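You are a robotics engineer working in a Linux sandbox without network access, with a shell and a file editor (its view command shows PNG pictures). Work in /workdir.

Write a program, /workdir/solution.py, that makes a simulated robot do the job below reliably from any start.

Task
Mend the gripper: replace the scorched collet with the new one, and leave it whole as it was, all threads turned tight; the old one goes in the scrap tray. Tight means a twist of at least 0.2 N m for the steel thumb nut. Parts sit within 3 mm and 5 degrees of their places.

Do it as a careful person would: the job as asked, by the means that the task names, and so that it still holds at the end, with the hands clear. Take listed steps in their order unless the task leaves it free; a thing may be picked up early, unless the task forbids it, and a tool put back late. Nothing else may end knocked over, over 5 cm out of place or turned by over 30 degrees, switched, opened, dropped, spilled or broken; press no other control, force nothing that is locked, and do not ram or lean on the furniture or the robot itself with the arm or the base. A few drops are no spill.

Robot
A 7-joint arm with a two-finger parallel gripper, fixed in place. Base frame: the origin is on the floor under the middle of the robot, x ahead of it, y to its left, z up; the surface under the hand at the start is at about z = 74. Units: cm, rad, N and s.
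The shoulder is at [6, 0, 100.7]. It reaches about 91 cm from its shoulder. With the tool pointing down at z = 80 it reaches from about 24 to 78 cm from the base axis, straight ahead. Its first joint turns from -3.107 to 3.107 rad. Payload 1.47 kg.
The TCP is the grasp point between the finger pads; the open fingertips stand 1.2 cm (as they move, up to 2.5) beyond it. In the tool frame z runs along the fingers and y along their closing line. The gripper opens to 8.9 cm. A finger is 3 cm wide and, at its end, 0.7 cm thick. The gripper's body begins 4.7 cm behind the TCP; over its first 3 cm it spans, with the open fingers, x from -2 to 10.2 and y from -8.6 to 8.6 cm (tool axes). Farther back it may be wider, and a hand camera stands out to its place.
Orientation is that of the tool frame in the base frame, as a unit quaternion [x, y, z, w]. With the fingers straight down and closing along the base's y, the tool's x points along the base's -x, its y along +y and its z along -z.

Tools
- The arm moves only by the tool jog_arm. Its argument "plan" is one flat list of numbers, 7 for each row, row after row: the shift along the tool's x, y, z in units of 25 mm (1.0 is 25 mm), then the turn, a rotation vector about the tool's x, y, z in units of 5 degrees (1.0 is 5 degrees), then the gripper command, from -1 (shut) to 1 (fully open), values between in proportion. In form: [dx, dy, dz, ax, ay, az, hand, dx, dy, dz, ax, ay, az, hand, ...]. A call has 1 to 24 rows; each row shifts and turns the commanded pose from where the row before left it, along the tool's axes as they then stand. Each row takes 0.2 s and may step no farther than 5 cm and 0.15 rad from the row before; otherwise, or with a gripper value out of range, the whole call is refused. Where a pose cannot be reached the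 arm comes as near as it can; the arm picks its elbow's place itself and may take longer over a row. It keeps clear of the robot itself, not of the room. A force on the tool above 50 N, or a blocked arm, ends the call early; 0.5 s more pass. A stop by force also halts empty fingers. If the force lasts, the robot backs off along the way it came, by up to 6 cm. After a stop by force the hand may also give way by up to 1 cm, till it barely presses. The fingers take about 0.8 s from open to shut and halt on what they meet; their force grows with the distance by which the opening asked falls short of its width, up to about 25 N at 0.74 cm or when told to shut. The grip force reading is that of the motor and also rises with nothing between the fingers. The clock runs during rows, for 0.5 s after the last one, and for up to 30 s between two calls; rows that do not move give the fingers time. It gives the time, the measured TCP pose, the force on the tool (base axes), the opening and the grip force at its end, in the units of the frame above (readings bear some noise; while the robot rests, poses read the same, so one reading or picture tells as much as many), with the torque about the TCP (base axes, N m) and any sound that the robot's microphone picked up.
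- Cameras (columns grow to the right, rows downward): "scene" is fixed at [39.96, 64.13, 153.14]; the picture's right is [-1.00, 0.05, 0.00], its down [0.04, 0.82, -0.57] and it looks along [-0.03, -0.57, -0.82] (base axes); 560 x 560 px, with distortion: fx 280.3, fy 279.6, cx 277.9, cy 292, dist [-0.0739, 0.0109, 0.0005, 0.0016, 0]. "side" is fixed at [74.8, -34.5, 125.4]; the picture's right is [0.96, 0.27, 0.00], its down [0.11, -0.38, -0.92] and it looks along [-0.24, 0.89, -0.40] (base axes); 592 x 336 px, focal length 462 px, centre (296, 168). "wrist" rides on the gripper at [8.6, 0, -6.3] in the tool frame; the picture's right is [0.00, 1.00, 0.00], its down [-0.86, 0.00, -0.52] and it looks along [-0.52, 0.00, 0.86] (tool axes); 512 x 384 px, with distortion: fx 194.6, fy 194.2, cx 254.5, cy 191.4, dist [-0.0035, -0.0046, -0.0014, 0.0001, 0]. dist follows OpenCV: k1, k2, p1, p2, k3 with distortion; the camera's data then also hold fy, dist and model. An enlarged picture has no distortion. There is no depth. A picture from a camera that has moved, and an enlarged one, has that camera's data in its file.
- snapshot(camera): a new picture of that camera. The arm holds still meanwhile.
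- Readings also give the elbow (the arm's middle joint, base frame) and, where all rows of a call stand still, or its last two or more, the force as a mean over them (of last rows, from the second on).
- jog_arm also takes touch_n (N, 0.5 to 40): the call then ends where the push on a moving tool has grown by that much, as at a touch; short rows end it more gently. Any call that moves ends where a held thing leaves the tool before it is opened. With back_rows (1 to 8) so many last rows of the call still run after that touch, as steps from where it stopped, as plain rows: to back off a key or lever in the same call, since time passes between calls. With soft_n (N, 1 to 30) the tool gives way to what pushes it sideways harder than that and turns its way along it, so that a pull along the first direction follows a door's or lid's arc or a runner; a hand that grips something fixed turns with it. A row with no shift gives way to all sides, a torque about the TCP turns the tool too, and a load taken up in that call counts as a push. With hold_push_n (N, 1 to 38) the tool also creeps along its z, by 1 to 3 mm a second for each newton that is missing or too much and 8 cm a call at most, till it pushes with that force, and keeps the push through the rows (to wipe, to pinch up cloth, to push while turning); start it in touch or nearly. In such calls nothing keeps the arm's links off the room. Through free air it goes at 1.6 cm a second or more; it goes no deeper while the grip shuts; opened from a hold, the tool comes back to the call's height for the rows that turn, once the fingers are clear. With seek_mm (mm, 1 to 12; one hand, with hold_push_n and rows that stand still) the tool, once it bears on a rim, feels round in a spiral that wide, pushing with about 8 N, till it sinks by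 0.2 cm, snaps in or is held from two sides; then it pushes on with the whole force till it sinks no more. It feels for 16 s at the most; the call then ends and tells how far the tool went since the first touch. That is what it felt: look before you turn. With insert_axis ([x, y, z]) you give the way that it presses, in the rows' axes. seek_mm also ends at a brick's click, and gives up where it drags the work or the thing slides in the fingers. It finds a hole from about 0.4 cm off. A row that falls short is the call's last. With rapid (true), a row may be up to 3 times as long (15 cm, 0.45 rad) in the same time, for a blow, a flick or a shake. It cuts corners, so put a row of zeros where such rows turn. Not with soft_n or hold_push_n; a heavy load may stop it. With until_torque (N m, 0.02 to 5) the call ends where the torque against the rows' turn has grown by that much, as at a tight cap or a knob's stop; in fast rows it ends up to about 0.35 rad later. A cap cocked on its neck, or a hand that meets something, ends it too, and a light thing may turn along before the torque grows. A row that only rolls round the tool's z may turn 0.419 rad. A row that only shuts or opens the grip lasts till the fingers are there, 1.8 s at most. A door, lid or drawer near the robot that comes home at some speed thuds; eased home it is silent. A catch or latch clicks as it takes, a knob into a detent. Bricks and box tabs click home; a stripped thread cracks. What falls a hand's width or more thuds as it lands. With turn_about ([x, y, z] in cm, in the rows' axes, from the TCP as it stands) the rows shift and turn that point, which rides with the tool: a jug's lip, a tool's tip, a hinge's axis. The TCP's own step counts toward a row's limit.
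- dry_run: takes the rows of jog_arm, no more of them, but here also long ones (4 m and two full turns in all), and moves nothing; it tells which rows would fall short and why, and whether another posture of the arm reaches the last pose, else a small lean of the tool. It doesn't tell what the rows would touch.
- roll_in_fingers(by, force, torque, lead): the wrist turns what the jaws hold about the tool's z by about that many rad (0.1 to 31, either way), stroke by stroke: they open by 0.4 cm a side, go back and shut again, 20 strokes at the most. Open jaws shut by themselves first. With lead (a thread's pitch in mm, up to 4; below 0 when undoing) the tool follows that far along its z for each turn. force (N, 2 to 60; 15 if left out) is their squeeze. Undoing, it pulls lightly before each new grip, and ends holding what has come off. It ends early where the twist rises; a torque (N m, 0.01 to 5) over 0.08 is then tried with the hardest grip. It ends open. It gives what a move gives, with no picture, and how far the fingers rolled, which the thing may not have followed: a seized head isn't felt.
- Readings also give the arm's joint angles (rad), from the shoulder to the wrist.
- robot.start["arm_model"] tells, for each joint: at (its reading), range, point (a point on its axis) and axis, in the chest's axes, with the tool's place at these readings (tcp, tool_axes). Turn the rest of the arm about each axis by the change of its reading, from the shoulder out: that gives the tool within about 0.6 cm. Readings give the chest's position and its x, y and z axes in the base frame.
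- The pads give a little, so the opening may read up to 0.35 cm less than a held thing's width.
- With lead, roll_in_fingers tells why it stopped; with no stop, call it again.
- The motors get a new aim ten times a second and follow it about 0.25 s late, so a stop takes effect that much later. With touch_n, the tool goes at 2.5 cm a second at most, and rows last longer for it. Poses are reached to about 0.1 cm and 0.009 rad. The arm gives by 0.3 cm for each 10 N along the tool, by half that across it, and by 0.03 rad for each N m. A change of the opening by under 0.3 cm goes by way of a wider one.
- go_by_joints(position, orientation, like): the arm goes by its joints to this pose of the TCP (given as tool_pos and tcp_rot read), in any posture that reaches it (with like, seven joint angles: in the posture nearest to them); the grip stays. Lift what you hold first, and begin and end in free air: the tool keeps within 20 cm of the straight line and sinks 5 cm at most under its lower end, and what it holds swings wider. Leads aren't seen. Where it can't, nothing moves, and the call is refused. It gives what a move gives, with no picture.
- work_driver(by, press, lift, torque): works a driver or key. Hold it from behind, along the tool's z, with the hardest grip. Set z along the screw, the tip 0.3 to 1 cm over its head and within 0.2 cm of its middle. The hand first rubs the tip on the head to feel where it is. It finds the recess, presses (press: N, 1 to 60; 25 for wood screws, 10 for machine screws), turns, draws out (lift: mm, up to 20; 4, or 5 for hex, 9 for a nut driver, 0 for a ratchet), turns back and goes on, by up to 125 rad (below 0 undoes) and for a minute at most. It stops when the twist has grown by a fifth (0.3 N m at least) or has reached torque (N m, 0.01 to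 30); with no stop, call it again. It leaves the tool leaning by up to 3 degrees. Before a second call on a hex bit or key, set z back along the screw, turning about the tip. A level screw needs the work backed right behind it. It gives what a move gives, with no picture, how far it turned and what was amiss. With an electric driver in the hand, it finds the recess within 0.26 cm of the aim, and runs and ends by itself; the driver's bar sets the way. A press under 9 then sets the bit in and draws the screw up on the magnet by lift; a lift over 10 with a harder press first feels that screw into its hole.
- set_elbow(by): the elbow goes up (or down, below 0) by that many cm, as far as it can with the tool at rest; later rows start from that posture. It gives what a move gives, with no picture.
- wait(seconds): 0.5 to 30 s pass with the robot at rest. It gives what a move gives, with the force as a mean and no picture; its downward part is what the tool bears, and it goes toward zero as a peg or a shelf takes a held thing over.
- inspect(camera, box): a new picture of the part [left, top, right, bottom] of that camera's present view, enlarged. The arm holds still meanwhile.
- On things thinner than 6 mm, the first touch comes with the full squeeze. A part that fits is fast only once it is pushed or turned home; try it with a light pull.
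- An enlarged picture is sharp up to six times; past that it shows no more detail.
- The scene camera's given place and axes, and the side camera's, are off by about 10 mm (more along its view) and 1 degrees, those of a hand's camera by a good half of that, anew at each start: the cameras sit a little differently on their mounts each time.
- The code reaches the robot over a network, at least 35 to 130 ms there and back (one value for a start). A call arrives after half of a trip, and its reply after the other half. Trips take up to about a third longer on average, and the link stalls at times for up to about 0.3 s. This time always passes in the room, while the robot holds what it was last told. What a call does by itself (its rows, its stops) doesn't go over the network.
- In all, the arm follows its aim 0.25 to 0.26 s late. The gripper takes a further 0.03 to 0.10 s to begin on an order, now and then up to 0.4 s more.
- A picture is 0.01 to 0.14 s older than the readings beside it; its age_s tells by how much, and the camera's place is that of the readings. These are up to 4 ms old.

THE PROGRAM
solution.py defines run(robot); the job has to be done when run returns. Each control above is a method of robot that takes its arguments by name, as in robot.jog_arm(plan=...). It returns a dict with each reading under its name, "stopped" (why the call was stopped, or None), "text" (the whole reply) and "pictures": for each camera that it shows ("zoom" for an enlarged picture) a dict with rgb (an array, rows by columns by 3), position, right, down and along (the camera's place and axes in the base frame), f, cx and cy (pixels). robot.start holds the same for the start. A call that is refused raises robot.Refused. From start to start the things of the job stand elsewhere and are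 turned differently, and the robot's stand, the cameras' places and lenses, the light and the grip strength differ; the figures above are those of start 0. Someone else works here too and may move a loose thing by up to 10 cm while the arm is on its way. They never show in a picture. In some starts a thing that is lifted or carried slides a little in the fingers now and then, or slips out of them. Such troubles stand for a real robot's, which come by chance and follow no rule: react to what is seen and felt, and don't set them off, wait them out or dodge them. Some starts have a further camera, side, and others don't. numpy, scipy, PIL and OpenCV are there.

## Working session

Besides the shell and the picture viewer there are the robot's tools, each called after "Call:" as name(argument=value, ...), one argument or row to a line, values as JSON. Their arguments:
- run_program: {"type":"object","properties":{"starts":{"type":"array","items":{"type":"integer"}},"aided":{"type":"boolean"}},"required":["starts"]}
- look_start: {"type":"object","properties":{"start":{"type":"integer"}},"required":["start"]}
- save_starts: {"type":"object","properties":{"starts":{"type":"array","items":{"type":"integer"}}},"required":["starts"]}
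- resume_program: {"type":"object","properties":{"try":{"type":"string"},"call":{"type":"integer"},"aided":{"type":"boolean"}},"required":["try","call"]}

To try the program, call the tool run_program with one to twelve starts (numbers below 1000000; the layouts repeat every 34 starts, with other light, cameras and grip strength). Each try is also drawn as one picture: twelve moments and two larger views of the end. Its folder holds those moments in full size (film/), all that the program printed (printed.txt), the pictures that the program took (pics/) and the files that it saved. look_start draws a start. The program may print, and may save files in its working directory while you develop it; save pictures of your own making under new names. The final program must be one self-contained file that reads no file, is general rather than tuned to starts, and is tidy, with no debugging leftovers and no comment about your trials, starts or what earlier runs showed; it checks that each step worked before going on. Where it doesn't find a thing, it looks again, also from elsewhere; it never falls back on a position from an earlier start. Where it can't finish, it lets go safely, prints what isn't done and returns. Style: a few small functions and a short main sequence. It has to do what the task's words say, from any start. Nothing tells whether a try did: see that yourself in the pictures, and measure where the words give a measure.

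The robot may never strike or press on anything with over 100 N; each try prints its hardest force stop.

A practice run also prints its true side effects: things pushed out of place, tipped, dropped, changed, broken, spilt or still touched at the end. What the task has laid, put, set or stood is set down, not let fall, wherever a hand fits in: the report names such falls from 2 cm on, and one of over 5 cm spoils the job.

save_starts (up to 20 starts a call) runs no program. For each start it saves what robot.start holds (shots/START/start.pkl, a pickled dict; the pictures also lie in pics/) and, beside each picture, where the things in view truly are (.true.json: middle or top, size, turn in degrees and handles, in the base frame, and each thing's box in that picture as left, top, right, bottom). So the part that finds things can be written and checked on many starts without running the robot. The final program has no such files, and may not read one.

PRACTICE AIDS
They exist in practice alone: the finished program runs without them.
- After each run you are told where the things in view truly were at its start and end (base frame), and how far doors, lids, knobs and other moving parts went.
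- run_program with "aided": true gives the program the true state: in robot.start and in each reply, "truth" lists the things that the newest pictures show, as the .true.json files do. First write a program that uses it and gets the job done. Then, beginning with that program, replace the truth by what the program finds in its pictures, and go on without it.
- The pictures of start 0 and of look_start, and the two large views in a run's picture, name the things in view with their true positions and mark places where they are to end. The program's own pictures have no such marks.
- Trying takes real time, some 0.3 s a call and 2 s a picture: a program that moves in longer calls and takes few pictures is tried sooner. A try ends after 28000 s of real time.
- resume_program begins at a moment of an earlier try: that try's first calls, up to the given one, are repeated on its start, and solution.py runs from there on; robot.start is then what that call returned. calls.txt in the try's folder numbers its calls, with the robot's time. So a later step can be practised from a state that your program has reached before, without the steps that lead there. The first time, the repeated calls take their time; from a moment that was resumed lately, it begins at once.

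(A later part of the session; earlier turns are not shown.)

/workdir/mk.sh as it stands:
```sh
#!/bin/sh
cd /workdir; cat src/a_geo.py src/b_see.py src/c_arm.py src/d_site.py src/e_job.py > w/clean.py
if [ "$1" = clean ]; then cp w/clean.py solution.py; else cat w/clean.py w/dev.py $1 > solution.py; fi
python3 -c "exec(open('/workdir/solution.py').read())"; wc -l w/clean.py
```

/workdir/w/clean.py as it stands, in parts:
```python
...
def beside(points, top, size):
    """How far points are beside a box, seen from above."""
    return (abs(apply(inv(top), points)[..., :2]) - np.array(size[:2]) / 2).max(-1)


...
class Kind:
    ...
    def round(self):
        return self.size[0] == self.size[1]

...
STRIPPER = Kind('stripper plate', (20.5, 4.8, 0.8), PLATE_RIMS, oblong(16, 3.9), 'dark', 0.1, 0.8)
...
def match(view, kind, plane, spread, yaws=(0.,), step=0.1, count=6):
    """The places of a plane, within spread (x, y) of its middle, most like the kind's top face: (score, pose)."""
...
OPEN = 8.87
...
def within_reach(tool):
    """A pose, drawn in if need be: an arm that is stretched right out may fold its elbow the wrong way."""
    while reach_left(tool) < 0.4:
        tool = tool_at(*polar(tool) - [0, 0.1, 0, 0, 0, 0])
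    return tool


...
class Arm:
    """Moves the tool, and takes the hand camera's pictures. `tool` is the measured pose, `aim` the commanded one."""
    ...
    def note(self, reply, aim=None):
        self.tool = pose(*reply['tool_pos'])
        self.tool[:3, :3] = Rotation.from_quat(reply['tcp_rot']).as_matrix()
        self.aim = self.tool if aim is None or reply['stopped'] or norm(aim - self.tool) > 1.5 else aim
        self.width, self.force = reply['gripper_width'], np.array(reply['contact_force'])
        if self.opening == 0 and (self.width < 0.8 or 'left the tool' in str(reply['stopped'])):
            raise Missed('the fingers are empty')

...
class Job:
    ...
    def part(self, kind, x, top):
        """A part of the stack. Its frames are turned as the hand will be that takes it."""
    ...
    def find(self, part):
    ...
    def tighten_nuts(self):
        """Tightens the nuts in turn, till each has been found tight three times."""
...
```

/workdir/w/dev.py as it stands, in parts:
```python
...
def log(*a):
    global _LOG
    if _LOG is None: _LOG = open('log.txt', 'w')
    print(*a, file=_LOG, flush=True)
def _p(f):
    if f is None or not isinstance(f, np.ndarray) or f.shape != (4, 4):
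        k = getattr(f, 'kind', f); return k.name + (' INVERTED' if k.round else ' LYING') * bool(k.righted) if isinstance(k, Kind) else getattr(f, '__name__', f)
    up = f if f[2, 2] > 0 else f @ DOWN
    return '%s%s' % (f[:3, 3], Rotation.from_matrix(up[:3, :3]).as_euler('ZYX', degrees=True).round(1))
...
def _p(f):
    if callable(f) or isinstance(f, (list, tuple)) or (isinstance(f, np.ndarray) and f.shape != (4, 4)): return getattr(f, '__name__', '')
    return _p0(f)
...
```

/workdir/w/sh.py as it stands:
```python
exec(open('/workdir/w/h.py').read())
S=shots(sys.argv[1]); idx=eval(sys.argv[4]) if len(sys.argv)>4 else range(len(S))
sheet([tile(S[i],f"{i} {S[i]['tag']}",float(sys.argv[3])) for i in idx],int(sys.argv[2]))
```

```bash
cd /workdir; grep -B22 -A30 'in the way' runs/022_start20/log.txt | grep -v '^   cand\|^     fit' | sed "s/aim \[[^]]*\] //; s/Tz [-0-9.]* //; s/q3.*ez [0-9.]*//; s/'out of reach, approached as far as the arm can'/OOR/" | cut -c1-220 | head -70
```

```text
     . 600.6 [ 60.52 -13.26  83.5 ][-90.1  -0.3   0.2] F [0.1, 0.4, -0.5] w 4.01 0.0  
     . 601.9 [ 60.56 -13.37  90.03][-90.1  -0.3   0.2] F [0.2, -0.2, -0.1] w 4.01 0.1  
PUT_TOGETHER 601.9
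CARRY 601.9 keeper plate seat
     . 602.8 [ 60.56 -13.37  89.99][-90.1  -0.3   0.2] F [0.8, -0.6, 0.1] w 4.01 0.1  {OOR: 'row 1'}
 FIND 602.8 keeper plate
     . 606.3 [ 36.64 -43.99  90.88][-55.  -30.8   0.1] F [0.0, -0.7, 0.8] w 4.01 0.2  
   shot 23 [104, 47, 410, 276]
  recognise keeper plate [ 41.37 -50.43  74.83][-90.   0.   0.] -> [ 41.37 -50.47  74.83][-90.3   0.    0. ] ERR [-0.03 -0.07  0.03] yaw -90.0 tilt 0 (0.2s)
 TAKE 606.3 keeper plate
  roomiest  keeper plate -> [ 41.37 -50.47  76.42][-90.3   0.   -0. ] polar [-0.96 61.63 76.42 -0.62  0.   -0.  ] reach 10.9 (0.0s)
     . 608.0 [ 36.65 -43.99  90.88][-55.  -30.8   0.1] F [0.0, 0.3, -0.7] w 6.22 0.0  
     . 610.1 [ 41.39 -50.4   90.  ][-90.2   0.2  -0.1] F [0.5, -0.4, 0.2] w 6.22 0.0  
     . 615.5 [ 41.36 -50.42  78.29][-90.2   0.2  -0.1] F [-0.1, -0.2, -0.1] w 6.22 0.1  
     . 616.5 [ 41.33 -50.35  77.78][-90.2   0.2  -0.1] F [0.5, -0.3, 0.2] w 6.22 0.0  
     . 617.4 [ 41.37 -50.42  77.78][-90.2   0.2  -0.1] F [0.1, 0.4, -0.6] w 6.22 0.1  
   settle [ 41.37 -50.47  77.82][-90.3   0.   -0. ] 0.08 -> off [-0.    0.05 -0.04] (0.0s)
     . 619.3 [ 41.39 -50.48  76.84][-90.2   0.2  -0.2] F [-0.3, 0.7, 1.6] w 6.22 0.2  {'stopped': "stopped in row 6: touch; the commanded pose now lies on the row's line, as far along as the tool got", 'stopped in row 6'
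     . 620.5 [ 41.42 -50.49  76.84][-90.2   0.2  -0.2] F [-0.1, -0.2, 0.8] w 6.22 0.2  {'stopped': "stopped in row 3: touch; the commanded pose now lies on the row's line, as far along as the tool got", 'stopped in row 3
   feel 76.41845797979569 0.3 -> False z 76.84 (0.0s)
 TAKE RAISED Missed('something is in the way at the keeper plate')
RECOVER 620.5 keeper plate
     . 621.4 [ 41.43 -50.49  76.84][-90.2   0.2  -0.1] F [0.0, 0.1, -0.1] w 6.22 0.3  
     . 626.8 [ 41.48 -50.56  88.65][-90.2   0.1  -0.1] F [-0.3, 0.2, -0.4] w 6.22 0.0  
     . 628.1 [ 41.45 -50.51  90.08][-90.2   0.2  -0.1] F [-0.1, 0.7, 0.5] w 6.22 0.0  
   feel 90.0 0.5 -> True z 90.08 (0.0s)
     . 629.0 [ 41.45 -50.51  90.06][-90.2   0.2  -0.1] F [-0.8, 0.7, -1.0] w 6.22 0.1  {OOR: 'row 1'}
 FIND 629.0 keeper plate
     . 631.6 [ 36.76 -44.01  90.92][-54.9 -31.   -0.2] F [0.3, 0.0, 0.0] w 6.22 0.0  
   shot 24 [105, 48, 410, 277]
  recognise keeper plate [ 41.37 -50.47  74.83][-90.3   0.    0. ] -> None truth [([36.1, -57.7, 74.4], -90.0, 0)] (0.3s)
     . 633.4 [ 36.76 -44.01  90.92][-54.9 -31.   -0.2] F [0.4, -0.6, -0.2] w 6.22 0.1  
   shot 25 [0, 0, 512, 384]
  sightings keeper plate [ 41.37 -50.47  74.83][-90.3   0.    0. ] 14  -> ['[ 35.93 -57.64  74.83][-90.9   0.    0. ]', '[ 36.15 -53.84  74.83][-90.9   0.    0. ]', '[ 35.91 -61.04  74.83][-90.9   0.    0. ]', '[ 36.17 -
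     . 641.2 [ 32.24 -50.47  90.79][-62.6 -30.9  -0.2] F [0.4, 0.4, 0.2] w 6.22 0.1  
   shot 26 [105, 46, 412, 276]
  recognise keeper plate [ 35.93 -57.64  74.83][-90.9   0.    0. ] -> [ 36.09 -57.74  74.83][-90.5   0.    0. ] ERR [-0.01 -0.04  0.03] yaw -90.0 tilt 0 (0.2s)
 TAKE 641.2 keeper plate
  roomiest  keeper plate -> [ 36.09 -57.74  76.42][-90.5   0.   -0. ] polar [-1.09 65.11 76.42 -0.49  0.   -0.  ] reach 7.4 (0.0s)
     . 642.5 [ 32.25 -50.47  90.8 ][-62.6 -30.9  -0.2] F [-1.0, 0.7, 0.1] w 6.22 0.1  
     . 644.6 [ 36.07 -57.73  89.99][-90.6  -0.3   0. ] F [0.3, -0.9, 0.3] w 6.22 0.2  
     . 650.0 [ 36.11 -57.79  78.25][-90.6  -0.3   0. ] F [0.0, 0.9, -0.1] w 6.22 0.0  
     . 651.0 [ 36.11 -57.82  77.87][-90.6  -0.3   0. ] F [-0.2, -0.5, 0.1] w 6.22 0.1  
     . 651.9 [ 36.1  -57.81  77.74][-90.6  -0.3   0. ] F [0.9, -0.2, -0.4] w 6.22 0.1  
   settle [ 36.09 -57.74  77.82][-90.5   0.   -0. ] 0.08 -> off [ 0.01 -0.07 -0.08] (0.0s)
```

```bash
cd /workdir; awk '/^CARRY .* new collet seat/{p=1} /^PUT_TOG/{p=0} p' runs/022_start15/log.txt | grep -v '^   cand\|^     fit' | sed "s/aim \[[^]]*\] //; s/Tz [-0-9.]* //; s/q3.*ez [0-9.]*//; s/'out of reach, approached as far as the arm can'/OOR/" | cut -c1-200 | tail -n +150 | head -80; python3 w/sh.py 022_start15 3 1 "[27,29,32,33,34,35]"
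```

```text
     . 798.5 [49.31 39.55 89.9 ][110.6  25.5  -0.7] F [0.6, 0.1, -0.2] w 4.81 0.1  {OOR: 'row 1'}
 FIND 798.5 new collet LYING
     . 802.5 [43.7  32.56 90.87][ 41.  -30.7  -0.2] F [0.2, 0.4, 0.5] w 4.81 0.0  
   shot 33 [176, 105, 322, 214]
  recognise new collet [49.76 37.72 77.99][110.9   0.    0. ] -> None truth [([49.8, 37.6, 75.5], 11.0, 96)] (0.0s)
  recognise new collet LYING [49.76 37.72 75.44][110.9   0.    0. ] -> [49.76 37.68 75.45][111.1   0.    0. ] ERR [-0.04  0.08 -0.05] yaw 11.0 tilt 96 (0.7s)
 TAKE 802.5 new collet LYING
  roomiest  new collet LYING -> [49.14 39.3  77.03][111.1  25.8  -0. ] polar [ 0.74 58.36 77.03  1.2   0.45 -0.  ] reach 9.3 (0.0s)
     . 804.3 [43.7  32.57 90.88][ 41.  -30.7  -0.2] F [-0.2, 0.5, 0.1] w 4.81 0.1  
     . 807.9 [49.21 39.29 89.95][111.   25.9  -0. ] F [-0.6, 0.4, -0.4] w 4.81 0.1  
     . 812.7 [49.33 39.31 80.41][111.   25.9  -0. ] F [-0.2, -1.1, 0.3] w 4.81 0.0  
     . 813.7 [49.08 39.38 80.43][111.   25.9  -0. ] F [0.1, -0.2, 0.1] w 4.81 0.1  
     . 814.7 [49.09 39.37 80.42][111.   25.9  -0. ] F [0.1, 0.2, 0.4] w 4.81 0.1  
     . 815.7 [49.09 39.37 80.43][111.   25.9  -0. ] F [0.1, 0.4, -0.5] w 4.81 0.0  
     . 816.7 [49.16 39.26 80.52][111.   25.9  -0. ] F [0.5, 0.3, -0.7] w 4.81 0.0  
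   settle [49.14 39.3  80.48][111.1  25.8  -0. ] 0.08 -> off [ 0.02 -0.04  0.04] (0.0s)
     . 819.9 [49.04 39.27 77.03][111.2  25.6  -0. ] F [-1.4, -1.6, -0.1] w 4.74 0.1  
   feel 77.03498408356405 0.3 -> True z 77.03 (0.0s)
     . 821.3 [49.05 39.32 77.05][111.2  25.6  -0. ] F [-0.2, 0.8, 0.1] w 2.6 27.9  
     . 824.7 [49.16 39.34 82.17][111.2  25.6  -0. ] F [-0.5, 0.0, -0.4] w 2.6 28.0  
   feel 82.21735332510448 0.4 -> True z 82.17 (0.0s)
 SET_RIGHT 824.7
  roomiest  new collet -> [50.   10.89 77.78][ -9.8 -64.2   0. ] polar [ 0.24 45.32 77.78 -0.41 -1.12  0.  ] reach 39.8 (0.0s)
 SET_DOWN 824.7 [51.57 10.61 77.99][-9.8  0.   0. ]
  HAUL 824.7 [51.57 10.61 77.99][-9.8  0.   0. ]
     . 825.8 [49.16 39.27 86.25][111.2  25.6  -0. ] F [-1.0, 0.2, -0.7] w 2.6 27.7  
     . 831.7 [50.02 10.81 86.22][-10.2 -64.    0.6] F [-0.5, 0.5, -0.9] w 2.6 28.0  
     . 835.7 [50.07 10.91 78.48][-10.2 -64.    0.6] F [0.5, 0.1, -0.3] w 2.6 27.9  
   feel 78.58382561838698 0.5 -> True z 78.48 (0.0s)
     . 837.9 [50.09 10.9  78.09][-10.1 -64.2   0.4] F [-0.9, -0.1, 0.8] w 2.6 28.0  {'stopped': "stopped in row 8: touch; the commanded pose now lies on the row's line, as far along as the tool got", 
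     . 839.2 [50.11 10.91 78.09][-10.4 -64.3   0.6] F [0.0, -0.1, 0.2] w 2.6 27.8  {'stopped': "stopped in row 4: touch; the commanded pose now lies on the row's line, as far along as the tool got", '
   feel 76.28382561838698 0.12 -> False z 78.09 (0.0s)
 RELEASE 839.2 [51.68 10.63 77.99][-9.8  0.   0. ]
     . 840.4 [50.08 10.91 78.05][-10.2 -64.3   0.3] F [1.2, -0.1, 0.8] w 4.0 0.0  
     . 842.2 [50.09 10.86 90.07][-10.5 -64.    0.7] F [-0.5, -0.2, 0.5] w 4.0 0.0  
     . 843.1 [50.11 10.88 90.04][-10.5 -64.    0.7] F [-0.8, 0.2, -0.7] w 4.0 0.1  {OOR: 'row 1'}
 FIND 843.1 new collet
     . 845.5 [43.93  8.83 90.87][ 13.5 -31.1  -0.1] F [-0.5, 0.1, 0.5] w 4.0 0.0  
   shot 34 [176, 102, 322, 211]
  recognise new collet [51.68 10.63 77.99][-9.8  0.   0. ] -> [51.48 10.65 77.99][-9.8  0.   0. ] ERR [-0.02 -0.05 -0.01] yaw -41.0 tilt 0 (0.0s)
 TAKE 845.5 new collet
  roomiest  new collet -> [51.48 10.65 77.77][13.2  0.  -0. ] polar [ 0.23 46.72 77.77  0.    0.   -0.  ] reach 25.7 (0.2s)
     . 846.8 [43.94  8.83 90.86][ 13.4 -31.1  -0. ] F [-1.0, -0.2, 0.1] w 4.0 0.0  
     . 848.6 [51.58 10.59 89.88][13.6  0.1 -0.2] F [-0.2, -0.6, 0.3] w 4.0 0.1  
     . 852.6 [51.54 10.73 82.28][13.6  0.1 -0.2] F [-0.6, -0.7, 0.0] w 4.0 0.0  
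     . 853.6 [51.52 10.71 82.3 ][13.2 -0.1 -0. ] F [0.4, 0.0, -0.7] w 4.0 0.1  
   settle [51.48 10.65 82.37][13.2  0.  -0. ] 0.08 -> off [ 0.04  0.06 -0.07] (0.0s)
     . 857.6 [51.48 10.69 77.65][13.2 -0.1  0.1] F [-0.1, 0.5, 0.0] w 4.0 0.1  
   feel 77.7741431707498 0.3 -> True z 77.65 (0.0s)
   shot 35 [161, 220, 318, 338]
  recognise new collet [51.48 10.65 77.99][-9.8  0.   0. ] 0.5 0.4 -> [51.49 10.65 77.98][-9.8  0.   0. ] ERR [-0.01 -0.05 -0.02] yaw -41.0 tilt 0 (0.0s)
     . 859.1 [51.49 10.68 77.66][13.2 -0.1 -0. ] F [-0.2, -0.5, 0.3] w 2.56 27.9  
     . 862.3 [51.59 10.66 82.26][13.2 -0.1 -0. ] F [0.5, 0.4, -0.3] w 2.56 27.7  
   feel 82.28011679146158 0.4 -> True z 82.26 (0.0s)
 SEAT 862.3
  HAUL 862.3 [55.65 44.05 83.79][-45.1   0.    0. ]
     . 863.1 [51.59 10.67 82.25][13.2 -0.1  0.1] F [0.2, 0.1, 0.8] w 2.56 28.2  
     . 866.3 [48.52 37.07 82.18][-45.2  -0.1   0. ] F [0.0, -0.2, 0.0] w 2.56 27.8  
     . 867.5 [48.55 36.95 89.27][-45.2  -0.1   0. ] F [-0.1, -0.2, -0.3] w 2.56 27.5  
     . 869.3 [55.73 43.99 89.24][-45.2  -0.2   0.1] F [-0.1, 0.0, -0.3] w 2.56 27.7  
   shot 36 [161, 220, 317, 337]
  measure new collet [55.72 44.   89.56][-45.2  -0.2   0.1] -> moved [-0.01 -0.    0.  ][-0.  0.  0.] ERR [ 0.02 -0.01 -0.04] yaw -99.0 tilt 0 (0.4s)
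     . 871.0 [55.78 44.08 85.39][-45.2  -0.2   0.1] F [-0.6, -0.3, -0.1] w 2.56 27.8  
     . 871.9 [55.66 44.01 85.27][-45.2  -0.2   0.1] F [0.1, 0.7, -0.4] w 2.56 27.8  
   settle [55.66 44.05 85.28][-45.1  -0.   -0. ] -> off [ 0.   -0.04 -0.01] (0.0s)
     . 875.3 [55.69 44.07 83.45][-45.2  -0.1   0. ] F [-0.7, 0.5, 0.7] w 2.56 28.2  {'stopped': "stopped in row 13: touch; the commanded pose now lies on the row's line, as far along as the tool got",
     . 876.5 [55.71 44.08 83.45][-45.2  -0.1   0. ] F [-1.9, -1.5, 6.7] w 2.56 28.0  
   feel 83.07761009494322 -> True z 83.45 (0.0s)
 RELEASE 876.5 [55.65 44.05 83.79][-45.1   0.    0. ]
     . 878.1 [55.7  44.07 83.45][-45.2  -0.1   0. ] F [-0.2, 0.1, -0.2] w 3.93 0.1  
     . 879.5 [55.71 44.19 89.99][-45.2  -0.1   0. ] F [-0.9, -0.2, 0.8] w 3.93 0.0  
```

View /workdir/w/m.png

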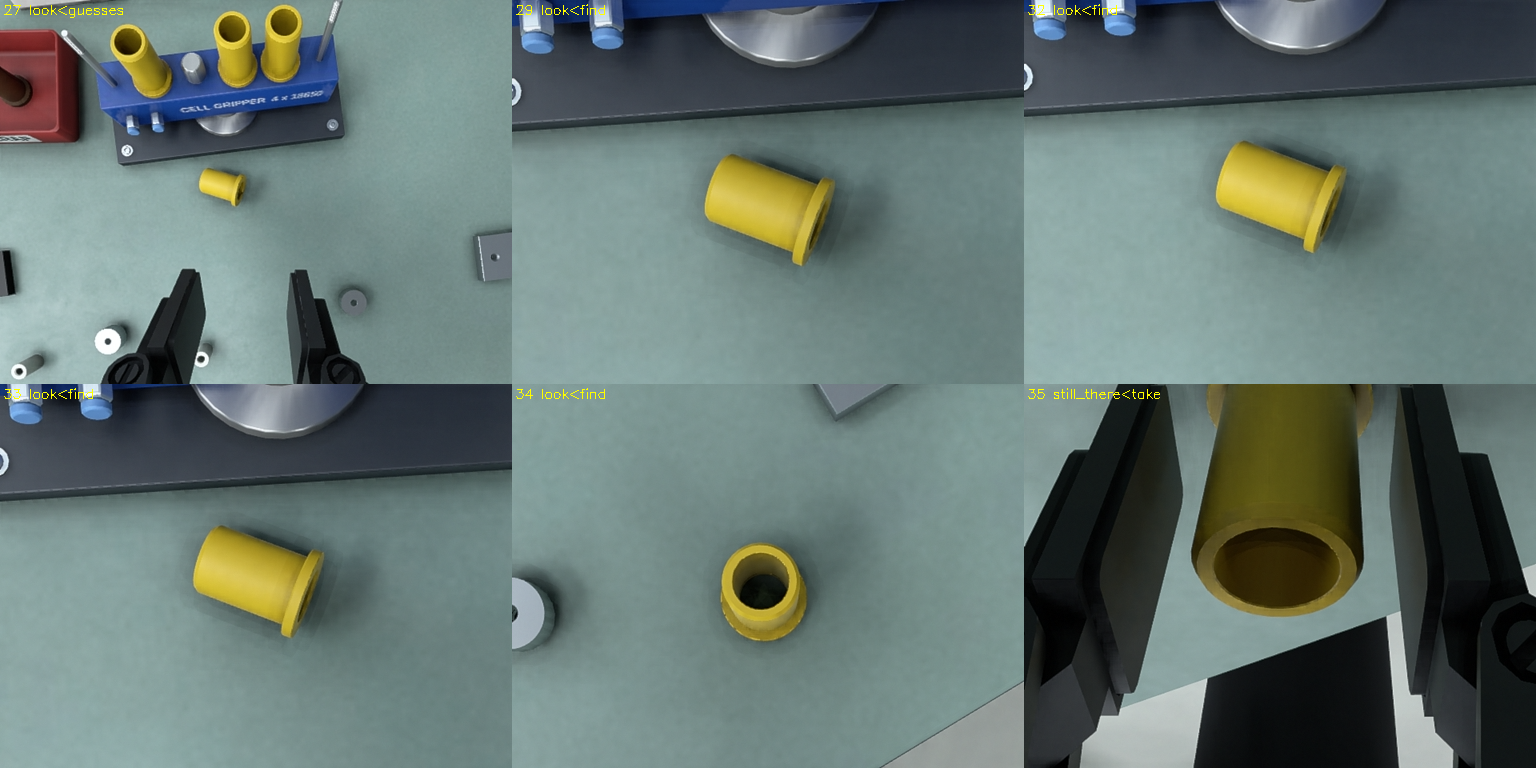

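```bash
cd /workdir; cat > w/slips.py <<'E'
import glob,re,sys
for r in sorted(glob.glob('/workdir/runs/'+sys.argv[1]+'_*')):
    try: L=open(r+'/log.txt').read().split('\n')
    except: continue
    carry=''
    for i,l in enumerate(L):
        if l.startswith('CARRY') and 'RAISED' not in l: carry=l.split(' ',2)[2]
        if l.startswith('RECOVER') and 'RAISED' not in l:
            why=[x for x in L[i-4:i] if 'RAISED' in x]
            if not why or 'empty' not in why[-1]: continue
            pos=[x for x in L[i-12:i] if x.startswith('     .')][-2:]
            tr=next((x for x in L[i:i+60] if 'recognise' in x),'')
            print(r[-11:].strip('/s'),carry,'|',why[0].split()[0],' -> '.join(re.search(r'\[[^\]]*\]',p).group(0) for p in pos),'|',tr[tr.find('ERR') if 'ERR' in tr else tr.find('truth'):][:110])
E
python3 w/slips.py '0[12][0-9]'
```

```text
014_start9 thumb nut park | SET_DOWN [70.25 22.3  90.04] -> [54.08 32.35 90.05] | truth [] (0.0s)
016_start9 thumb nut park | FEEL [57.8  34.75 88.15] -> [57.82 34.74 89.71] | truth [([60.0, 31.6, 84.6], 115.0, 180), ([39.2, 35.7, 74.7], -147.0, 0)] (0.0s)
017_start9 thumb nut seat | HAUL [39.27 35.26 82.46] -> [63.13 15.35 82.4 ] | truth [([57.8, 34.9, 84.5], 79.0, 0), ([62.0, 17.1, 74.7], -45.0, 0)] (0.0s)
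017_start9 thumb nut seat | HAUL [39.6  35.51 82.37] -> [57.26 22.72 82.31] | truth [([57.8, 34.9, 84.5], 78.0, 0), ([50.8, 28.8, 74.7], 140.0, 0)] (0.0s)
017_start9 thumb nut seat | HAUL [63.12 15.33 89.6 ] -> [70.36 22.49 89.46] | truth [([57.8, 34.9, 84.5], 78.0, 0), ([66.9, 19.2, 75.7], -97.0, 0)] (0.0s)
020_start9 stripper plate park | HAUL [63.96 28.45 89.47] -> [61.04 25.03 89.49] | truth [([54.5, 17.6, 74.4], -59.0, 180)] (0.3s)
021_start10 stripper plate park | FEEL [67.73  2.08 81.91] -> [67.99  2.16 78.9 ] | ERR [ 0.04  0.01 -0.01] yaw -52.0 tilt 0 (0.3s)
021_start10 stripper plate park | FEEL [67.85  2.21 76.48] -> [67.75  2.2  80.23] | ERR [ 0.02  0.03 -0.01] yaw -52.0 tilt 0 (0.2s)
021_start10 spacer seat | HAUL [25.3  35.89 82.3 ] -> [40.42 34.94 82.28] | truth [([31.6, 36.3, 75.0], -128.0, 0)] (0.0s)
021_start10 stripper plate seat | HAUL [67.86  2.29 82.2 ] -> [56.75 28.62 82.37] | truth [([62.4, 20.3, 74.4], -45.0, 0)] (0.3s)
021_start11 spacer park | HAUL [43.8  34.84 82.07] -> [49.38 12.2  81.96] | truth [([48.7, 21.2, 75.0], -54.0, 0), ([28.7, 57.7, 75.0], -111.0, 0)] (0.1s)
021_start11 keeper plate seat | FEEL [67.73 -2.83 76.45] -> [67.74 -2.77 80.97] | ERR [-0.02 -0.06  0.01] yaw -45.0 tilt 0 (0.2s)
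021_start13 thumb nut park | HAUL [ 60.49 -23.66  89.7 ] -> [ 50.6  -23.72  89.81] | truth [([60.5, -6.2, 84.5], -90.0, 0), ([50.6, -23.7, 74.7], -51.0, 0)] (0.0s)
021_start13 thumb nut park | FEEL [ 50.68 -23.65  76.82] -> [ 50.59 -23.74  79.11] | truth [([60.5, -6.2, 84.5], -90.0, 0), ([50.7, -23.7, 74.7], -54.0, 0)] (0.1s)
022_start10 stripper plate seat | HAUL [53.2  32.24 82.25] -> [53.08 32.38 89.57] | ERR [-0.02 -0.01  0.03] yaw -42.0 tilt 0 (0.2s)
022_start15 new collet seat | FEEL [50.95 34.2  77.7 ] -> [51.   34.2  82.27] | truth [([49.8, 37.6, 75.5], 11.0, 96)] (0.0s)
022_start22 keeper plate park | HAUL [56.82 28.5  82.03] -> [56.81 28.54 82.06] | ERR [ 0.06  0.01 -0.36] yaw -48.0 tilt 2 (0.3s)
022_start22 thumb nut seat | HAUL [51.9  15.93 81.42] -> [52.05 26.64 81.4 ] | truth [([52.2, 23.0, 74.7], -122.0, 0), ([27.8, 49.7, 74.7], -103.0, 0)] (0.0s)
022_start23 stripper plate seat | FEEL [42.46 11.66 76.42] -> [42.4  11.61 79.03] | ERR [-0.04 -0.05  0.02] yaw -90.0 tilt 0 (0.2s)
022_start28 thumb nut seat | HAUL [62.92 22.34 89.87] -> [65.53 24.81 89.75] | truth [([57.8, 41.9, 84.6], -115.0, 0), ([63.0, 22.5, 74.7], -33.0, 0)] (0.0s)
```

```bash
cd /workdir; cat > w/x3.py <<'E'

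# ---- injected drops
import random
_I = dict(job=None, left=None, near=False, last=None, rnd=None)
_take0 = Job.take
def _take3(self, part):
    _I['job'] = self
    if _I['rnd'] is None: _I['rnd'] = random.Random(int(abs(self.arm.mount).sum() * 1e6) + SEED)
    rnd = _I['rnd']; u = rnd.random()
    _I['left'] = None
    if _I['last'] is not part and u < P:
        _I['near'] = u < P * NEAR
        _I['left'] = rnd.uniform(3, 16 if part.place is part.home else 22) if _I['near'] else rnd.uniform(2, 45)
    return _take0(self, part)
Job.take = _take3
_follow0 = Arm.follow
def _follow3(self, path, **stops):
    job = _I['job']
    if job and job.held and self.opening == 0 and _I['left'] is not None and 'until_torque' not in stops:
        for k, (a, b) in enumerate(zip([self.aim] + path, path)):
            if not _I['near'] or beside(b[:3, 3], job.fixture, STRIPPER.size) < 8.5:
                d = norm((a - b)[:3, 3])
                if d > 0.18: _I['left'] -= d
            if _I['left'] < 0:
                _I['left'] = None; _I['last'] = job.held
                path = [within_reach(t) for t in path[:k + 1]]
                if len(path) > 12:
                    if not _follow0(self, path[:-12], **stops): return False
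                    path = path[-12:]
                steps = [inv(a) @ b for a, b in zip([self.aim] + path, path)]
                rows = [[*s[:3, 3] / 2.5, *Rotation.from_matrix(s[:3, :3]).as_rotvec(degrees=True) / 5, -1] for s in steps]
                wide = 2 * (job.held.kind.size[1] + 1) / OPEN - 1
                for r in rows[-2:]: r[6] = wide
                rows += [[0] * 6 + [wide]] * 3 + [[0] * 6 + [-1]] * 5
                log('INJECT', _p(job.held), 'local', (inv(job.fixture) @ path[-1] @ job.grip)[:3, 3])
                self.note(self.robot.jog_arm(plan=np.ravel(rows).round(5).tolist()))
                log('INJECT failed, width', self.width)
                return True
    return _follow0(self, path, **stops)
Arm.follow = _follow3
Job.tighten_nuts = lambda self: None
Job.tighten_nuts.__name__ = 'tighten_nuts'
SEED, P, NEAR = 1, 0.5, 0.7
E
./mk.sh w/x3.py
cat > w/inj.py <<'E'
import glob,re,sys
for r in sorted(glob.glob('/workdir/runs/'+sys.argv[1]+'_*')):
    L=open(r+'/log.txt').read().split('\n')
    print('==',r.split('/')[-1],open(r+'/printed.txt').read().strip()[:110])
    for i,l in enumerate(L):
        if l.startswith('INJECT'):
            end=next((j for j in range(i+1,len(L)) if re.match(r'CARRY \d|WITHDRAW|INJECT',L[j])),len(L))
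            seg=L[i:end]
            tr=next((x for x in seg if x.startswith('  recognise')),'')
            miss=[re.search(r"'(.*)'|\"(.*)\"",x).group(0)[1:22] for x in seg if x.startswith((' TAKE RAISED',' SEAT RAISED',' FIND RAISED')) and 'RAISED' in x]
            sh=next((x.split()[1] for x in seg if x.startswith('   shot')),'')
            print('  ',i,'shot',sh,l[7:],'|',tr[tr.find('ERR') if 'ERR' in tr else tr.find('truth'):-7][:95],'| looks',sum(x.startswith('   shot') for x in seg),[m for m in miss if 'fingers' not in m][:4],len(miss))
E
```

```text
990 w/clean.py
```

Call:
run_program(
  starts=[5,6,7,24,25,27,29,30,31,32,33,1],
  aided=true,
)

```text
start 5: the program ran to its end; ended at 530 s after 236 calls; force stops 0; side effects: none; picture: runs/023_start5/film.png
truly, at the start (base frame, cm): collet middle [60.5, -4.6, 81.8], turned -90.0 degrees; new collet middle [74.1, -20.8, 76.0], turned -122.0 degrees; collet middle [60.5, -11.8, 81.8], turned -90.0 degrees; collet middle [60.5, -15.4, 81.8], turned -90.0 degrees; silver keeper plate middle [60.5, -10.0, 80.6], turned -90.0 degrees; black stripper plate middle [60.5, -10.0, 83.4], turned -90.0 degrees; white spacer middle [60.5, -1.2, 82.0], turned -90.0 degrees; white spacer middle [60.5, -18.8, 82.0], turned -90.0 degrees; steel thumb nut middle [60.5, -1.2, 84.5], turned -90.0 degrees; steel thumb nut middle [60.5, -18.8, 84.5], turned -90.0 degrees; scorched collet middle [60.5, -8.2, 81.8], turned -90.0 degrees; scrap top [53.8, 16.7, 74.4], turned -98.0 degrees; scrap tray middle [53.8, 16.7, 75.5], turned -98.0 degrees
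truly, at the end (base frame, cm): collet middle [60.5, -4.6, 81.8], turned -90.0 degrees; new collet middle [74.1, -20.8, 76.0], turned -122.0 degrees; collet middle [60.5, -11.8, 81.8], turned -90.0 degrees; collet middle [60.5, -15.4, 81.8], turned -90.0 degrees; silver keeper plate middle [60.5, -10.0, 80.6], turned -90.0 degrees; black stripper plate middle [60.5, -10.0, 83.4], turned -90.0 degrees; white spacer middle [60.5, -1.2, 82.0], turned -90.0 degrees; white spacer middle [60.5, -18.8, 82.0], turned -90.0 degrees; steel thumb nut middle [60.5, -1.2, 84.5], turned -90.0 degrees; steel thumb nut middle [40.0, -26.8, 75.4], turned -63.0 degrees; scorched collet middle [60.5, -8.2, 81.8], turned -90.0 degrees; scrap top [53.8, 16.7, 74.4], turned -98.0 degrees; scrap tray middle [53.8, 16.7, 75.5], turned -98.0 degrees
Stopped: the thumb nut can't be found. Not done: take apart, change collet, put together, tighten nuts, check.

start 6: the program ran to its end; ended at 817 s after 357 calls; force stops 0; side effects: none; picture: runs/023_start6/film.png
truly, at the start (base frame, cm): collet middle [53.1, 46.6, 81.8], turned -45.0 degrees; new collet middle [63.5, 47.3, 76.0], turned -4.0 degrees; collet middle [58.2, 41.5, 81.8], turned -45.0 degrees; collet middle [60.7, 39.0, 81.8], turned -45.0 degrees; silver keeper plate middle [56.9, 42.8, 80.6], turned -45.0 degrees; black stripper plate middle [56.9, 42.8, 83.4], turned -45.0 degrees; white spacer middle [63.1, 36.6, 82.0], turned -45.0 degrees; steel thumb nut middle [50.7, 49.0, 84.5], turned -45.0 degrees; steel thumb nut middle [63.1, 36.6, 84.5], turned -45.0 degrees; scorched collet middle [55.6, 44.1, 81.8], turned -45.0 degrees; scrap top [40.2, 59.7, 74.4], turned -63.0 degrees
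truly, at the end (base frame, cm): collet middle [53.1, 46.6, 81.8], turned -45.0 degrees; new collet middle [71.1, 48.4, 75.5], turned -31.0 degrees; collet middle [58.2, 41.5, 81.8], turned -45.0 degrees; collet middle [60.7, 39.0, 81.8], turned -45.0 degrees; silver keeper plate middle [67.8, 4.2, 74.4], turned -45.0 degrees; black stripper plate middle [19.9, 55.9, 74.4], turned -45.0 degrees; white spacer middle [49.4, 18.5, 75.0], turned 23.0 degrees; white spacer middle [22.3, 40.1, 75.0], turned -122.0 degrees; steel thumb nut middle [30.9, 37.0, 74.7], turned -147.0 degrees; steel thumb nut middle [40.2, 27.5, 74.7], turned -150.0 degrees; scorched collet middle [40.3, 59.6, 76.4], turned 60.0 degrees; scrap top [40.2, 59.7, 74.4], turned -63.0 degrees; scrap tray middle [40.2, 59.7, 75.5], turned -63.0 degrees
Stopped: the new collet can't be found. Not done: change collet, put together, tighten nuts, check.

start 7: the program ran to its end; ended at 1639 s after 845 calls; force stops 0; side effects: none; picture: runs/023_start7/film.png
truly, at the start (base frame, cm): collet middle [60.5, -14.6, 81.8], turned -90.0 degrees; new collet middle [57.9, -37.4, 76.0], turned 109.0 degrees; collet middle [60.5, -21.8, 81.8], turned -90.0 degrees; collet middle [60.5, -25.4, 81.8], turned -90.0 degrees; silver keeper plate middle [60.5, -20.0, 80.6], turned -90.0 degrees; black stripper plate middle [60.5, -20.0, 83.4], turned -90.0 degrees; white spacer middle [60.5, -11.2, 82.0], turned -90.0 degrees; white spacer middle [60.5, -28.8, 82.0], turned -90.0 degrees; steel thumb nut middle [60.5, -11.2, 84.5], turned -90.0 degrees; steel thumb nut middle [60.5, -28.8, 84.5], turned -90.0 degrees; scorched collet middle [60.5, -18.2, 81.8], turned -90.0 degrees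; scrap top [53.1, 8.2, 74.4], turned -62.0 degrees
truly, at the end (base frame, cm): 
Stopped: the thumb nut couldn't be moved. Not done: put together, tighten nuts, check.

start 24: the program ran to its end; ended at 682 s after 329 calls; force stops 0; side effects: none; picture: runs/023_start24/film.png
truly, at the start (base frame, cm): collet middle [53.1, 39.5, 81.8], turned -45.0 degrees; new collet middle [54.1, 50.2, 76.0], turned 153.0 degrees; collet middle [58.2, 34.4, 81.8], turned -45.0 degrees; collet middle [60.7, 31.9, 81.8], turned -45.0 degrees; silver keeper plate middle [56.9, 35.7, 80.6], turned -45.0 degrees; black stripper plate middle [56.9, 35.7, 83.4], turned -45.0 degrees; white spacer middle [63.1, 29.5, 82.0], turned -45.0 degrees; steel thumb nut middle [50.7, 41.9, 84.5], turned -45.0 degrees; steel thumb nut middle [63.1, 29.5, 84.5], turned -45.0 degrees; scorched collet middle [55.6, 37.0, 81.8], turned -45.0 degrees; scrap top [39.1, 58.7, 74.4], turned -53.0 degrees
truly, at the end (base frame, cm): collet middle [53.1, 39.5, 81.8], turned -45.0 degrees; new collet middle [54.1, 50.2, 76.0], turned 153.0 degrees; collet middle [58.2, 34.4, 81.8], turned -45.0 degrees; collet middle [60.7, 31.9, 81.8], turned -45.0 degrees; silver keeper plate middle [57.0, 35.8, 80.6], turned -45.0 degrees; black stripper plate middle [56.9, 35.8, 83.4], turned -45.0 degrees; white spacer middle [63.2, 29.5, 82.0], turned -44.0 degrees; steel thumb nut middle [40.1, 31.4, 74.7], turned -65.0 degrees; steel thumb nut middle [40.4, 20.6, 74.7], turned -137.0 degrees; scorched collet middle [55.7, 37.0, 81.8], turned -45.0 degrees; scrap top [39.1, 58.7, 74.4], turned -53.0 degrees; scrap tray middle [39.1, 58.7, 75.5], turned -53.0 degrees
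Stopped: the thumb nut couldn't be moved. Not done: take apart, change collet, put together, tighten nuts, check.

start 25: the program ran to its end; ended at 1275 s after 632 calls; force stops 0; side effects: none; picture: runs/023_start25/film.png
truly, at the start (base frame, cm): collet middle [56.6, 43.1, 81.8], turned -45.0 degrees; new collet middle [77.3, 27.8, 76.0], turned 88.0 degrees; collet middle [61.7, 38.0, 81.8], turned -45.0 degrees; collet middle [64.3, 35.4, 81.8], turned -45.0 degrees; silver keeper plate middle [60.5, 39.2, 80.6], turned -45.0 degrees; black stripper plate middle [60.5, 39.2, 83.4], turned -45.0 degrees; white spacer middle [66.7, 33.0, 82.0], turned -45.0 degrees; steel thumb nut middle [54.2, 45.5, 84.5], turned -45.0 degrees; steel thumb nut middle [66.7, 33.0, 84.5], turned -45.0 degrees; scorched collet middle [59.2, 40.5, 81.8], turned -45.0 degrees; scrap top [40.9, 65.0, 74.4], turned -55.0 degrees
truly, at the end (base frame, cm): collet middle [56.7, 43.1, 81.8], turned -60.0 degrees; new collet middle [59.2, 40.6, 81.8], turned -150.0 degrees; collet middle [61.8, 38.0, 81.8], turned -46.0 degrees; collet middle [64.3, 35.4, 81.8], turned -44.0 degrees; silver keeper plate middle [15.6, 49.4, 74.4], turned -45.0 degrees; black stripper plate middle [67.9, 2.1, 74.4], turned -45.0 degrees; white spacer middle [51.6, 14.8, 75.0], turned -3.0 degrees; white spacer middle [39.0, 49.6, 75.0], turned -12.0 degrees; steel thumb nut middle [34.4, 33.0, 74.7], turned 96.0 degrees; steel thumb nut middle [43.9, 24.1, 74.7], turned -161.0 degrees; scorched collet middle [40.1, 65.0, 76.4], turned 135.0 degrees; scrap top [40.9, 65.0, 74.4], turned -55.0 degrees; scrap tray middle [40.9, 65.0, 75.5], turned -55.0 degrees
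Stopped: the keeper plate can't be set down. Not done: put together, tighten nuts, check.

start 27: the program ran to its end; ended at 590 s after 237 calls; force stops 0; side effects: none; picture: runs/023_start27/film.png
truly, at the start (base frame, cm): collet middle [60.5, -14.6, 81.8], turned -90.0 degrees; new collet middle [46.4, -36.1, 76.0], turned 3.0 degrees; collet middle [60.5, -21.8, 81.8], turned -90.0 degrees; collet middle [60.5, -25.4, 81.8], turned -90.0 degrees; silver keeper plate middle [60.5, -20.0, 80.6], turned -90.0 degrees; black stripper plate middle [60.5, -20.0, 83.4], turned -90.0 degrees; white spacer middle [60.5, -11.2, 82.0], turned -90.0 degrees; white spacer middle [60.5, -28.8, 82.0], turned -90.0 degrees; steel thumb nut middle [60.5, -11.2, 84.5], turned -90.0 degrees; steel thumb nut middle [60.5, -28.8, 84.5], turned -90.0 degrees; scorched collet middle [60.5, -18.2, 81.8], turned -90.0 degrees; scrap top [68.8, 10.8, 74.4], turned -103.0 degrees; scrap tray middle [68.8, 10.8, 75.5], turned -103.0 degrees
truly, at the end (base frame, cm): collet middle [60.5, -14.6, 81.8], turned -90.0 degrees; new collet middle [46.4, -36.1, 76.0], turned 3.0 degrees; collet middle [60.5, -21.8, 81.8], turned -90.0 degrees; collet middle [60.5, -25.4, 81.8], turned -90.0 degrees; silver keeper plate middle [60.5, -20.0, 80.6], turned -90.0 degrees; black stripper plate middle [60.5, -20.0, 83.4], turned -90.0 degrees; white spacer middle [60.5, -11.2, 82.0], turned -90.0 degrees; white spacer middle [60.6, -28.8, 82.0], turned -90.0 degrees; steel thumb nut middle [60.5, -11.2, 84.5], turned -90.0 degrees; steel thumb nut middle [55.9, -29.0, 75.7], turned -61.0 degrees; scorched collet middle [60.5, -18.2, 81.8], turned -90.0 degrees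; scrap top [68.8, 10.8, 74.4], turned -103.0 degrees; leaflet middle [80.7, -26.0, 87.3], turned -109.0 degrees
Stopped: the thumb nut couldn't be moved. Not done: take apart, change collet, put together, tighten nuts, check.

start 29: the program ran to its end; ended at 398 s after 226 calls; force stops 0; side effects: none; picture: runs/023_start29/film.png
truly, at the start (base frame, cm): collet middle [53.1, 46.6, 81.8], turned -45.0 degrees; new collet middle [73.1, 38.1, 76.0], turned 30.0 degrees; collet middle [58.2, 41.5, 81.8], turned -45.0 degrees; collet middle [60.7, 39.0, 81.8], turned -45.0 degrees; silver keeper plate middle [56.9, 42.8, 80.6], turned -45.0 degrees; black stripper plate middle [56.9, 42.8, 83.4], turned -45.0 degrees; white spacer middle [50.7, 49.0, 82.0], turned -45.0 degrees; white spacer middle [63.1, 36.6, 82.0], turned -45.0 degrees; steel thumb nut middle [50.7, 49.0, 84.5], turned -45.0 degrees; steel thumb nut middle [63.1, 36.6, 84.5], turned -45.0 degrees; scorched collet middle [55.6, 44.1, 81.8], turned -45.0 degrees; scrap top [45.3, 63.8, 74.4], turned -73.0 degrees
truly, at the end (base frame, cm): collet middle [53.1, 46.6, 81.8], turned -45.0 degrees; new collet middle [73.1, 38.1, 76.0], turned 30.0 degrees; collet middle [58.2, 41.5, 81.8], turned -45.0 degrees; collet middle [60.7, 39.0, 81.8], turned -45.0 degrees; silver keeper plate middle [56.9, 42.8, 80.6], turned -45.0 degrees; black stripper plate middle [56.9, 42.8, 83.4], turned -45.0 degrees; white spacer middle [50.7, 49.0, 82.0], turned -45.0 degrees; white spacer middle [63.1, 36.6, 82.0], turned -45.0 degrees; steel thumb nut middle [50.7, 49.0, 84.5], turned -45.0 degrees; steel thumb nut middle [62.9, 36.3, 85.3], turned -11.0 degrees; scorched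 collet middle [55.6, 44.1, 81.8], turned -45.0 degrees; scrap top [45.3, 63.8, 74.4], turned -73.0 degrees
Stopped: the thumb nut couldn't be moved. Not done: take apart, change collet, put together, tighten nuts, check.

start 30: the program ran to its end; ended at 1311 s after 626 calls; force stops 0; side effects: none; picture: runs/023_start30/film.png
truly, at the start (base frame, cm): collet middle [53.1, 46.6, 81.8], turned -45.0 degrees; new collet middle [35.6, 41.2, 76.0], turned -51.0 degrees; collet middle [58.2, 41.5, 81.8], turned -45.0 degrees; collet middle [60.7, 39.0, 81.8], turned -45.0 degrees; silver keeper plate middle [56.9, 42.8, 80.6], turned -45.0 degrees; black stripper plate middle [56.9, 42.8, 83.4], turned -45.0 degrees; white spacer middle [50.7, 49.0, 82.0], turned -45.0 degrees; steel thumb nut middle [50.7, 49.0, 84.5], turned -45.0 degrees; steel thumb nut middle [63.1, 36.6, 84.5], turned -45.0 degrees; scorched collet middle [55.6, 44.1, 81.8], turned -45.0 degrees; scrap top [34.6, 62.4, 74.4], turned -42.0 degrees
truly, at the end (base frame, cm): collet middle [53.1, 46.6, 81.8], turned -45.0 degrees; new collet middle [55.7, 44.1, 81.8], turned -151.0 degrees; collet middle [58.2, 41.5, 81.8], turned -45.0 degrees; collet middle [60.7, 39.0, 81.8], turned -45.0 degrees; silver keeper plate middle [57.0, 42.8, 80.6], turned -45.0 degrees; black stripper plate middle [56.9, 42.8, 83.4], turned -45.0 degrees; white spacer middle [50.7, 49.0, 82.0], turned -82.0 degrees; steel thumb nut middle [50.7, 49.0, 84.6], turned 132.0 degrees; steel thumb nut middle [26.6, 30.0, 74.7], turned -88.0 degrees; scorched collet middle [34.7, 62.5, 76.4], turned 65.0 degrees; scrap top [34.6, 62.4, 74.4], turned -42.0 degrees; scrap tray middle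 [34.6, 62.4, 75.5], turned -42.0 degrees
Stopped: row 1 steps farther than a row can; nothing moved. Not done: put together, tighten nuts, check.

start 31: the program ran to its end; ended at 703 s after 369 calls; force stops 0; side effects: none; picture: runs/023_start31/film.png
truly, at the start (base frame, cm): collet middle [53.1, 39.5, 81.8], turned -45.0 degrees; new collet middle [40.9, 38.2, 76.0], turned -100.0 degrees; collet middle [58.2, 34.4, 81.8], turned -45.0 degrees; collet middle [60.7, 31.9, 81.8], turned -45.0 degrees; silver keeper plate middle [56.9, 35.7, 80.6], turned -45.0 degrees; black stripper plate middle [56.9, 35.7, 83.4], turned -45.0 degrees; white spacer middle [50.7, 41.9, 82.0], turned -45.0 degrees; white spacer middle [63.1, 29.5, 82.0], turned -45.0 degrees; steel thumb nut middle [50.7, 41.9, 84.5], turned -45.0 degrees; steel thumb nut middle [63.1, 29.5, 84.5], turned -45.0 degrees; scorched collet middle [55.6, 37.0, 81.8], turned -45.0 degrees; scrap top [32.2, 54.7, 74.4], turned -27.0 degrees
truly, at the end (base frame, cm): collet middle [53.1, 39.5, 81.8], turned -45.0 degrees; new collet middle [40.9, 38.2, 76.0], turned -100.0 degrees; collet middle [58.2, 34.4, 81.8], turned -45.0 degrees; collet middle [60.7, 31.9, 81.8], turned -45.0 degrees; silver keeper plate middle [56.9, 35.7, 80.6], turned -45.0 degrees; black stripper plate middle [56.9, 35.7, 83.4], turned -45.0 degrees; white spacer middle [50.7, 41.9, 82.0], turned -45.0 degrees; white spacer middle [63.1, 29.5, 82.0], turned -45.0 degrees; steel thumb nut middle [50.7, 41.9, 84.5], turned -45.0 degrees; steel thumb nut middle [16.0, 44.9, 74.7], turned 37.0 degrees; scorched collet middle [55.7, 37.0, 81.8], turned -45.0 degrees; scrap top [32.2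, 54.7, 74.4], turned -27.0 degrees
Stopped: the thumb nut can't be found. Not done: take apart, change collet, put together, tighten nuts, check.

start 32: the program ran to its end; ended at 1321 s after 666 calls; force stops 0; side effects: none; picture: runs/023_start32/film.png
truly, at the start (base frame, cm): collet middle [60.2, 32.5, 81.8], turned -45.0 degrees; new collet middle [80.3, 16.1, 76.0], turned -144.0 degrees; collet middle [65.3, 27.4, 81.8], turned -45.0 degrees; collet middle [67.8, 24.8, 81.8], turned -45.0 degrees; silver keeper plate middle [64.0, 28.6, 80.6], turned -45.0 degrees; black stripper plate middle [64.0, 28.6, 83.4], turned -45.0 degrees; white spacer middle [57.8, 34.9, 82.0], turned -45.0 degrees; steel thumb nut middle [57.8, 34.9, 84.5], turned -45.0 degrees; steel thumb nut middle [70.2, 22.4, 84.5], turned -45.0 degrees; scorched collet middle [62.7, 29.9, 81.8], turned -45.0 degrees; scrap top [42.4, 51.6, 74.4], turned -61.0 degrees
truly, at the end (base frame, cm): collet middle [60.2, 32.5, 81.8], turned -45.0 degrees; new collet middle [62.7, 30.0, 81.8], turned 162.0 degrees; collet middle [65.3, 27.4, 81.8], turned -45.0 degrees; collet middle [67.8, 24.8, 81.8], turned -45.0 degrees; silver keeper plate middle [64.0, 28.6, 80.6], turned -45.0 degrees; black stripper plate middle [64.0, 28.6, 83.4], turned -45.0 degrees; white spacer middle [57.8, 34.9, 82.0], turned 112.0 degrees; steel thumb nut middle [42.3, 12.3, 75.4], turned -120.0 degrees; steel thumb nut middle [29.4, 44.3, 74.7], turned -103.0 degrees; scorched collet middle [42.3, 51.6, 76.4], turned 55.0 degrees; scrap top [42.4, 51.6, 74.4], turned -61.0 degrees
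Stopped: the thumb nut can't be found. Not done: put together, tighten nuts, check.

start 33: the program ran to its end; ended at 515 s after 240 calls; force stops 0; side effects: none; picture: runs/023_start33/film.png
truly, at the start (base frame, cm): collet middle [60.2, 32.5, 81.8], turned -45.0 degrees; new collet middle [73.7, 29.7, 76.0], turned -1.0 degrees; collet middle [65.3, 27.4, 81.8], turned -45.0 degrees; collet middle [67.8, 24.8, 81.8], turned -45.0 degrees; silver keeper plate middle [64.0, 28.6, 80.6], turned -45.0 degrees; black stripper plate middle [64.0, 28.6, 83.4], turned -45.0 degrees; white spacer middle [57.8, 34.9, 82.0], turned -45.0 degrees; white spacer middle [70.2, 22.4, 82.0], turned -45.0 degrees; steel thumb nut middle [57.8, 34.9, 84.5], turned -45.0 degrees; steel thumb nut middle [70.2, 22.4, 84.5], turned -45.0 degrees; scorched collet middle [62.7, 29.9, 81.8], turned -45.0 degrees; scrap top [55.3, 53.7, 74.4], turned -44.0 degrees
truly, at the end (base frame, cm): collet middle [60.2, 32.5, 81.8], turned -45.0 degrees; new collet middle [73.7, 29.7, 76.0], turned -1.0 degrees; collet middle [65.3, 27.4, 81.8], turned -45.0 degrees; collet middle [67.8, 24.8, 81.8], turned -45.0 degrees; silver keeper plate middle [64.0, 28.6, 80.6], turned -45.0 degrees; black stripper plate middle [64.0, 28.7, 83.4], turned -45.0 degrees; white spacer middle [57.8, 34.9, 82.0], turned -44.0 degrees; white spacer middle [70.3, 22.5, 82.0], turned -45.0 degrees; steel thumb nut middle [57.8, 34.9, 84.5], turned -45.0 degrees; steel thumb nut middle [56.4, 15.7, 74.7], turned -96.0 degrees; scorched collet middle [62.7, 29.9, 81.8], turned -45.0 degrees; scrap top [55.3, 53.7, 74.4], turned -44.0 degrees
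Stopped: the thumb nut couldn't be moved. Not done: take apart, change collet, put together, tighten nuts, check.

start 1: the program ran to its end; ended at 811 s after 371 calls; force stops 0; side effects: none; picture: runs/023_start1/film.png
truly, at the start (base frame, cm): collet middle [60.5, -9.6, 81.8], turned -90.0 degrees; new collet middle [71.0, -11.0, 76.0], turned 139.0 degrees; collet middle [60.5, -16.8, 81.8], turned -90.0 degrees; collet middle [60.5, -20.4, 81.8], turned -90.0 degrees; silver keeper plate middle [60.5, -15.0, 80.6], turned -90.0 degrees; black stripper plate middle [60.5, -15.0, 83.4], turned -90.0 degrees; white spacer middle [60.5, -6.2, 82.0], turned -90.0 degrees; steel thumb nut middle [60.5, -6.2, 84.5], turned -90.0 degrees; steel thumb nut middle [60.5, -23.8, 84.5], turned -90.0 degrees; scorched collet middle [60.5, -13.2, 81.8], turned -90.0 degrees; scrap top [62.1, 6.3, 74.4], turned -100.0 degrees
truly, at the end (base frame, cm): collet middle [60.5, -9.6, 81.8], turned -90.0 degrees; new collet middle [71.0, -11.0, 76.0], turned 139.0 degrees; collet middle [60.5, -16.8, 81.8], turned -90.0 degrees; collet middle [60.5, -20.4, 81.8], turned -90.0 degrees; silver keeper plate middle [60.5, -15.0, 80.6], turned -90.0 degrees; black stripper plate middle [43.9, 20.6, 74.4], turned -90.0 degrees; white spacer middle [60.5, -6.2, 82.0], turned -90.0 degrees; white spacer middle [53.4, -25.3, 74.7], turned -179.0 degrees; steel thumb nut middle [37.9, -16.9, 74.7], turned 139.0 degrees; steel thumb nut middle [37.4, -29.4, 74.7], turned 154.0 degrees; scorched collet middle [60.5, -13.2, 81.8], turned -90.0 degrees; scrap top [62.1, 6.3, 74.4], turned -100.0 degrees; scrap tray middle [62.1, 6.3, 75.5], turned -100.0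 degrees
Stopped: the spacer couldn't be moved. Not done: take apart, change collet, put together, tighten nuts, check.
```

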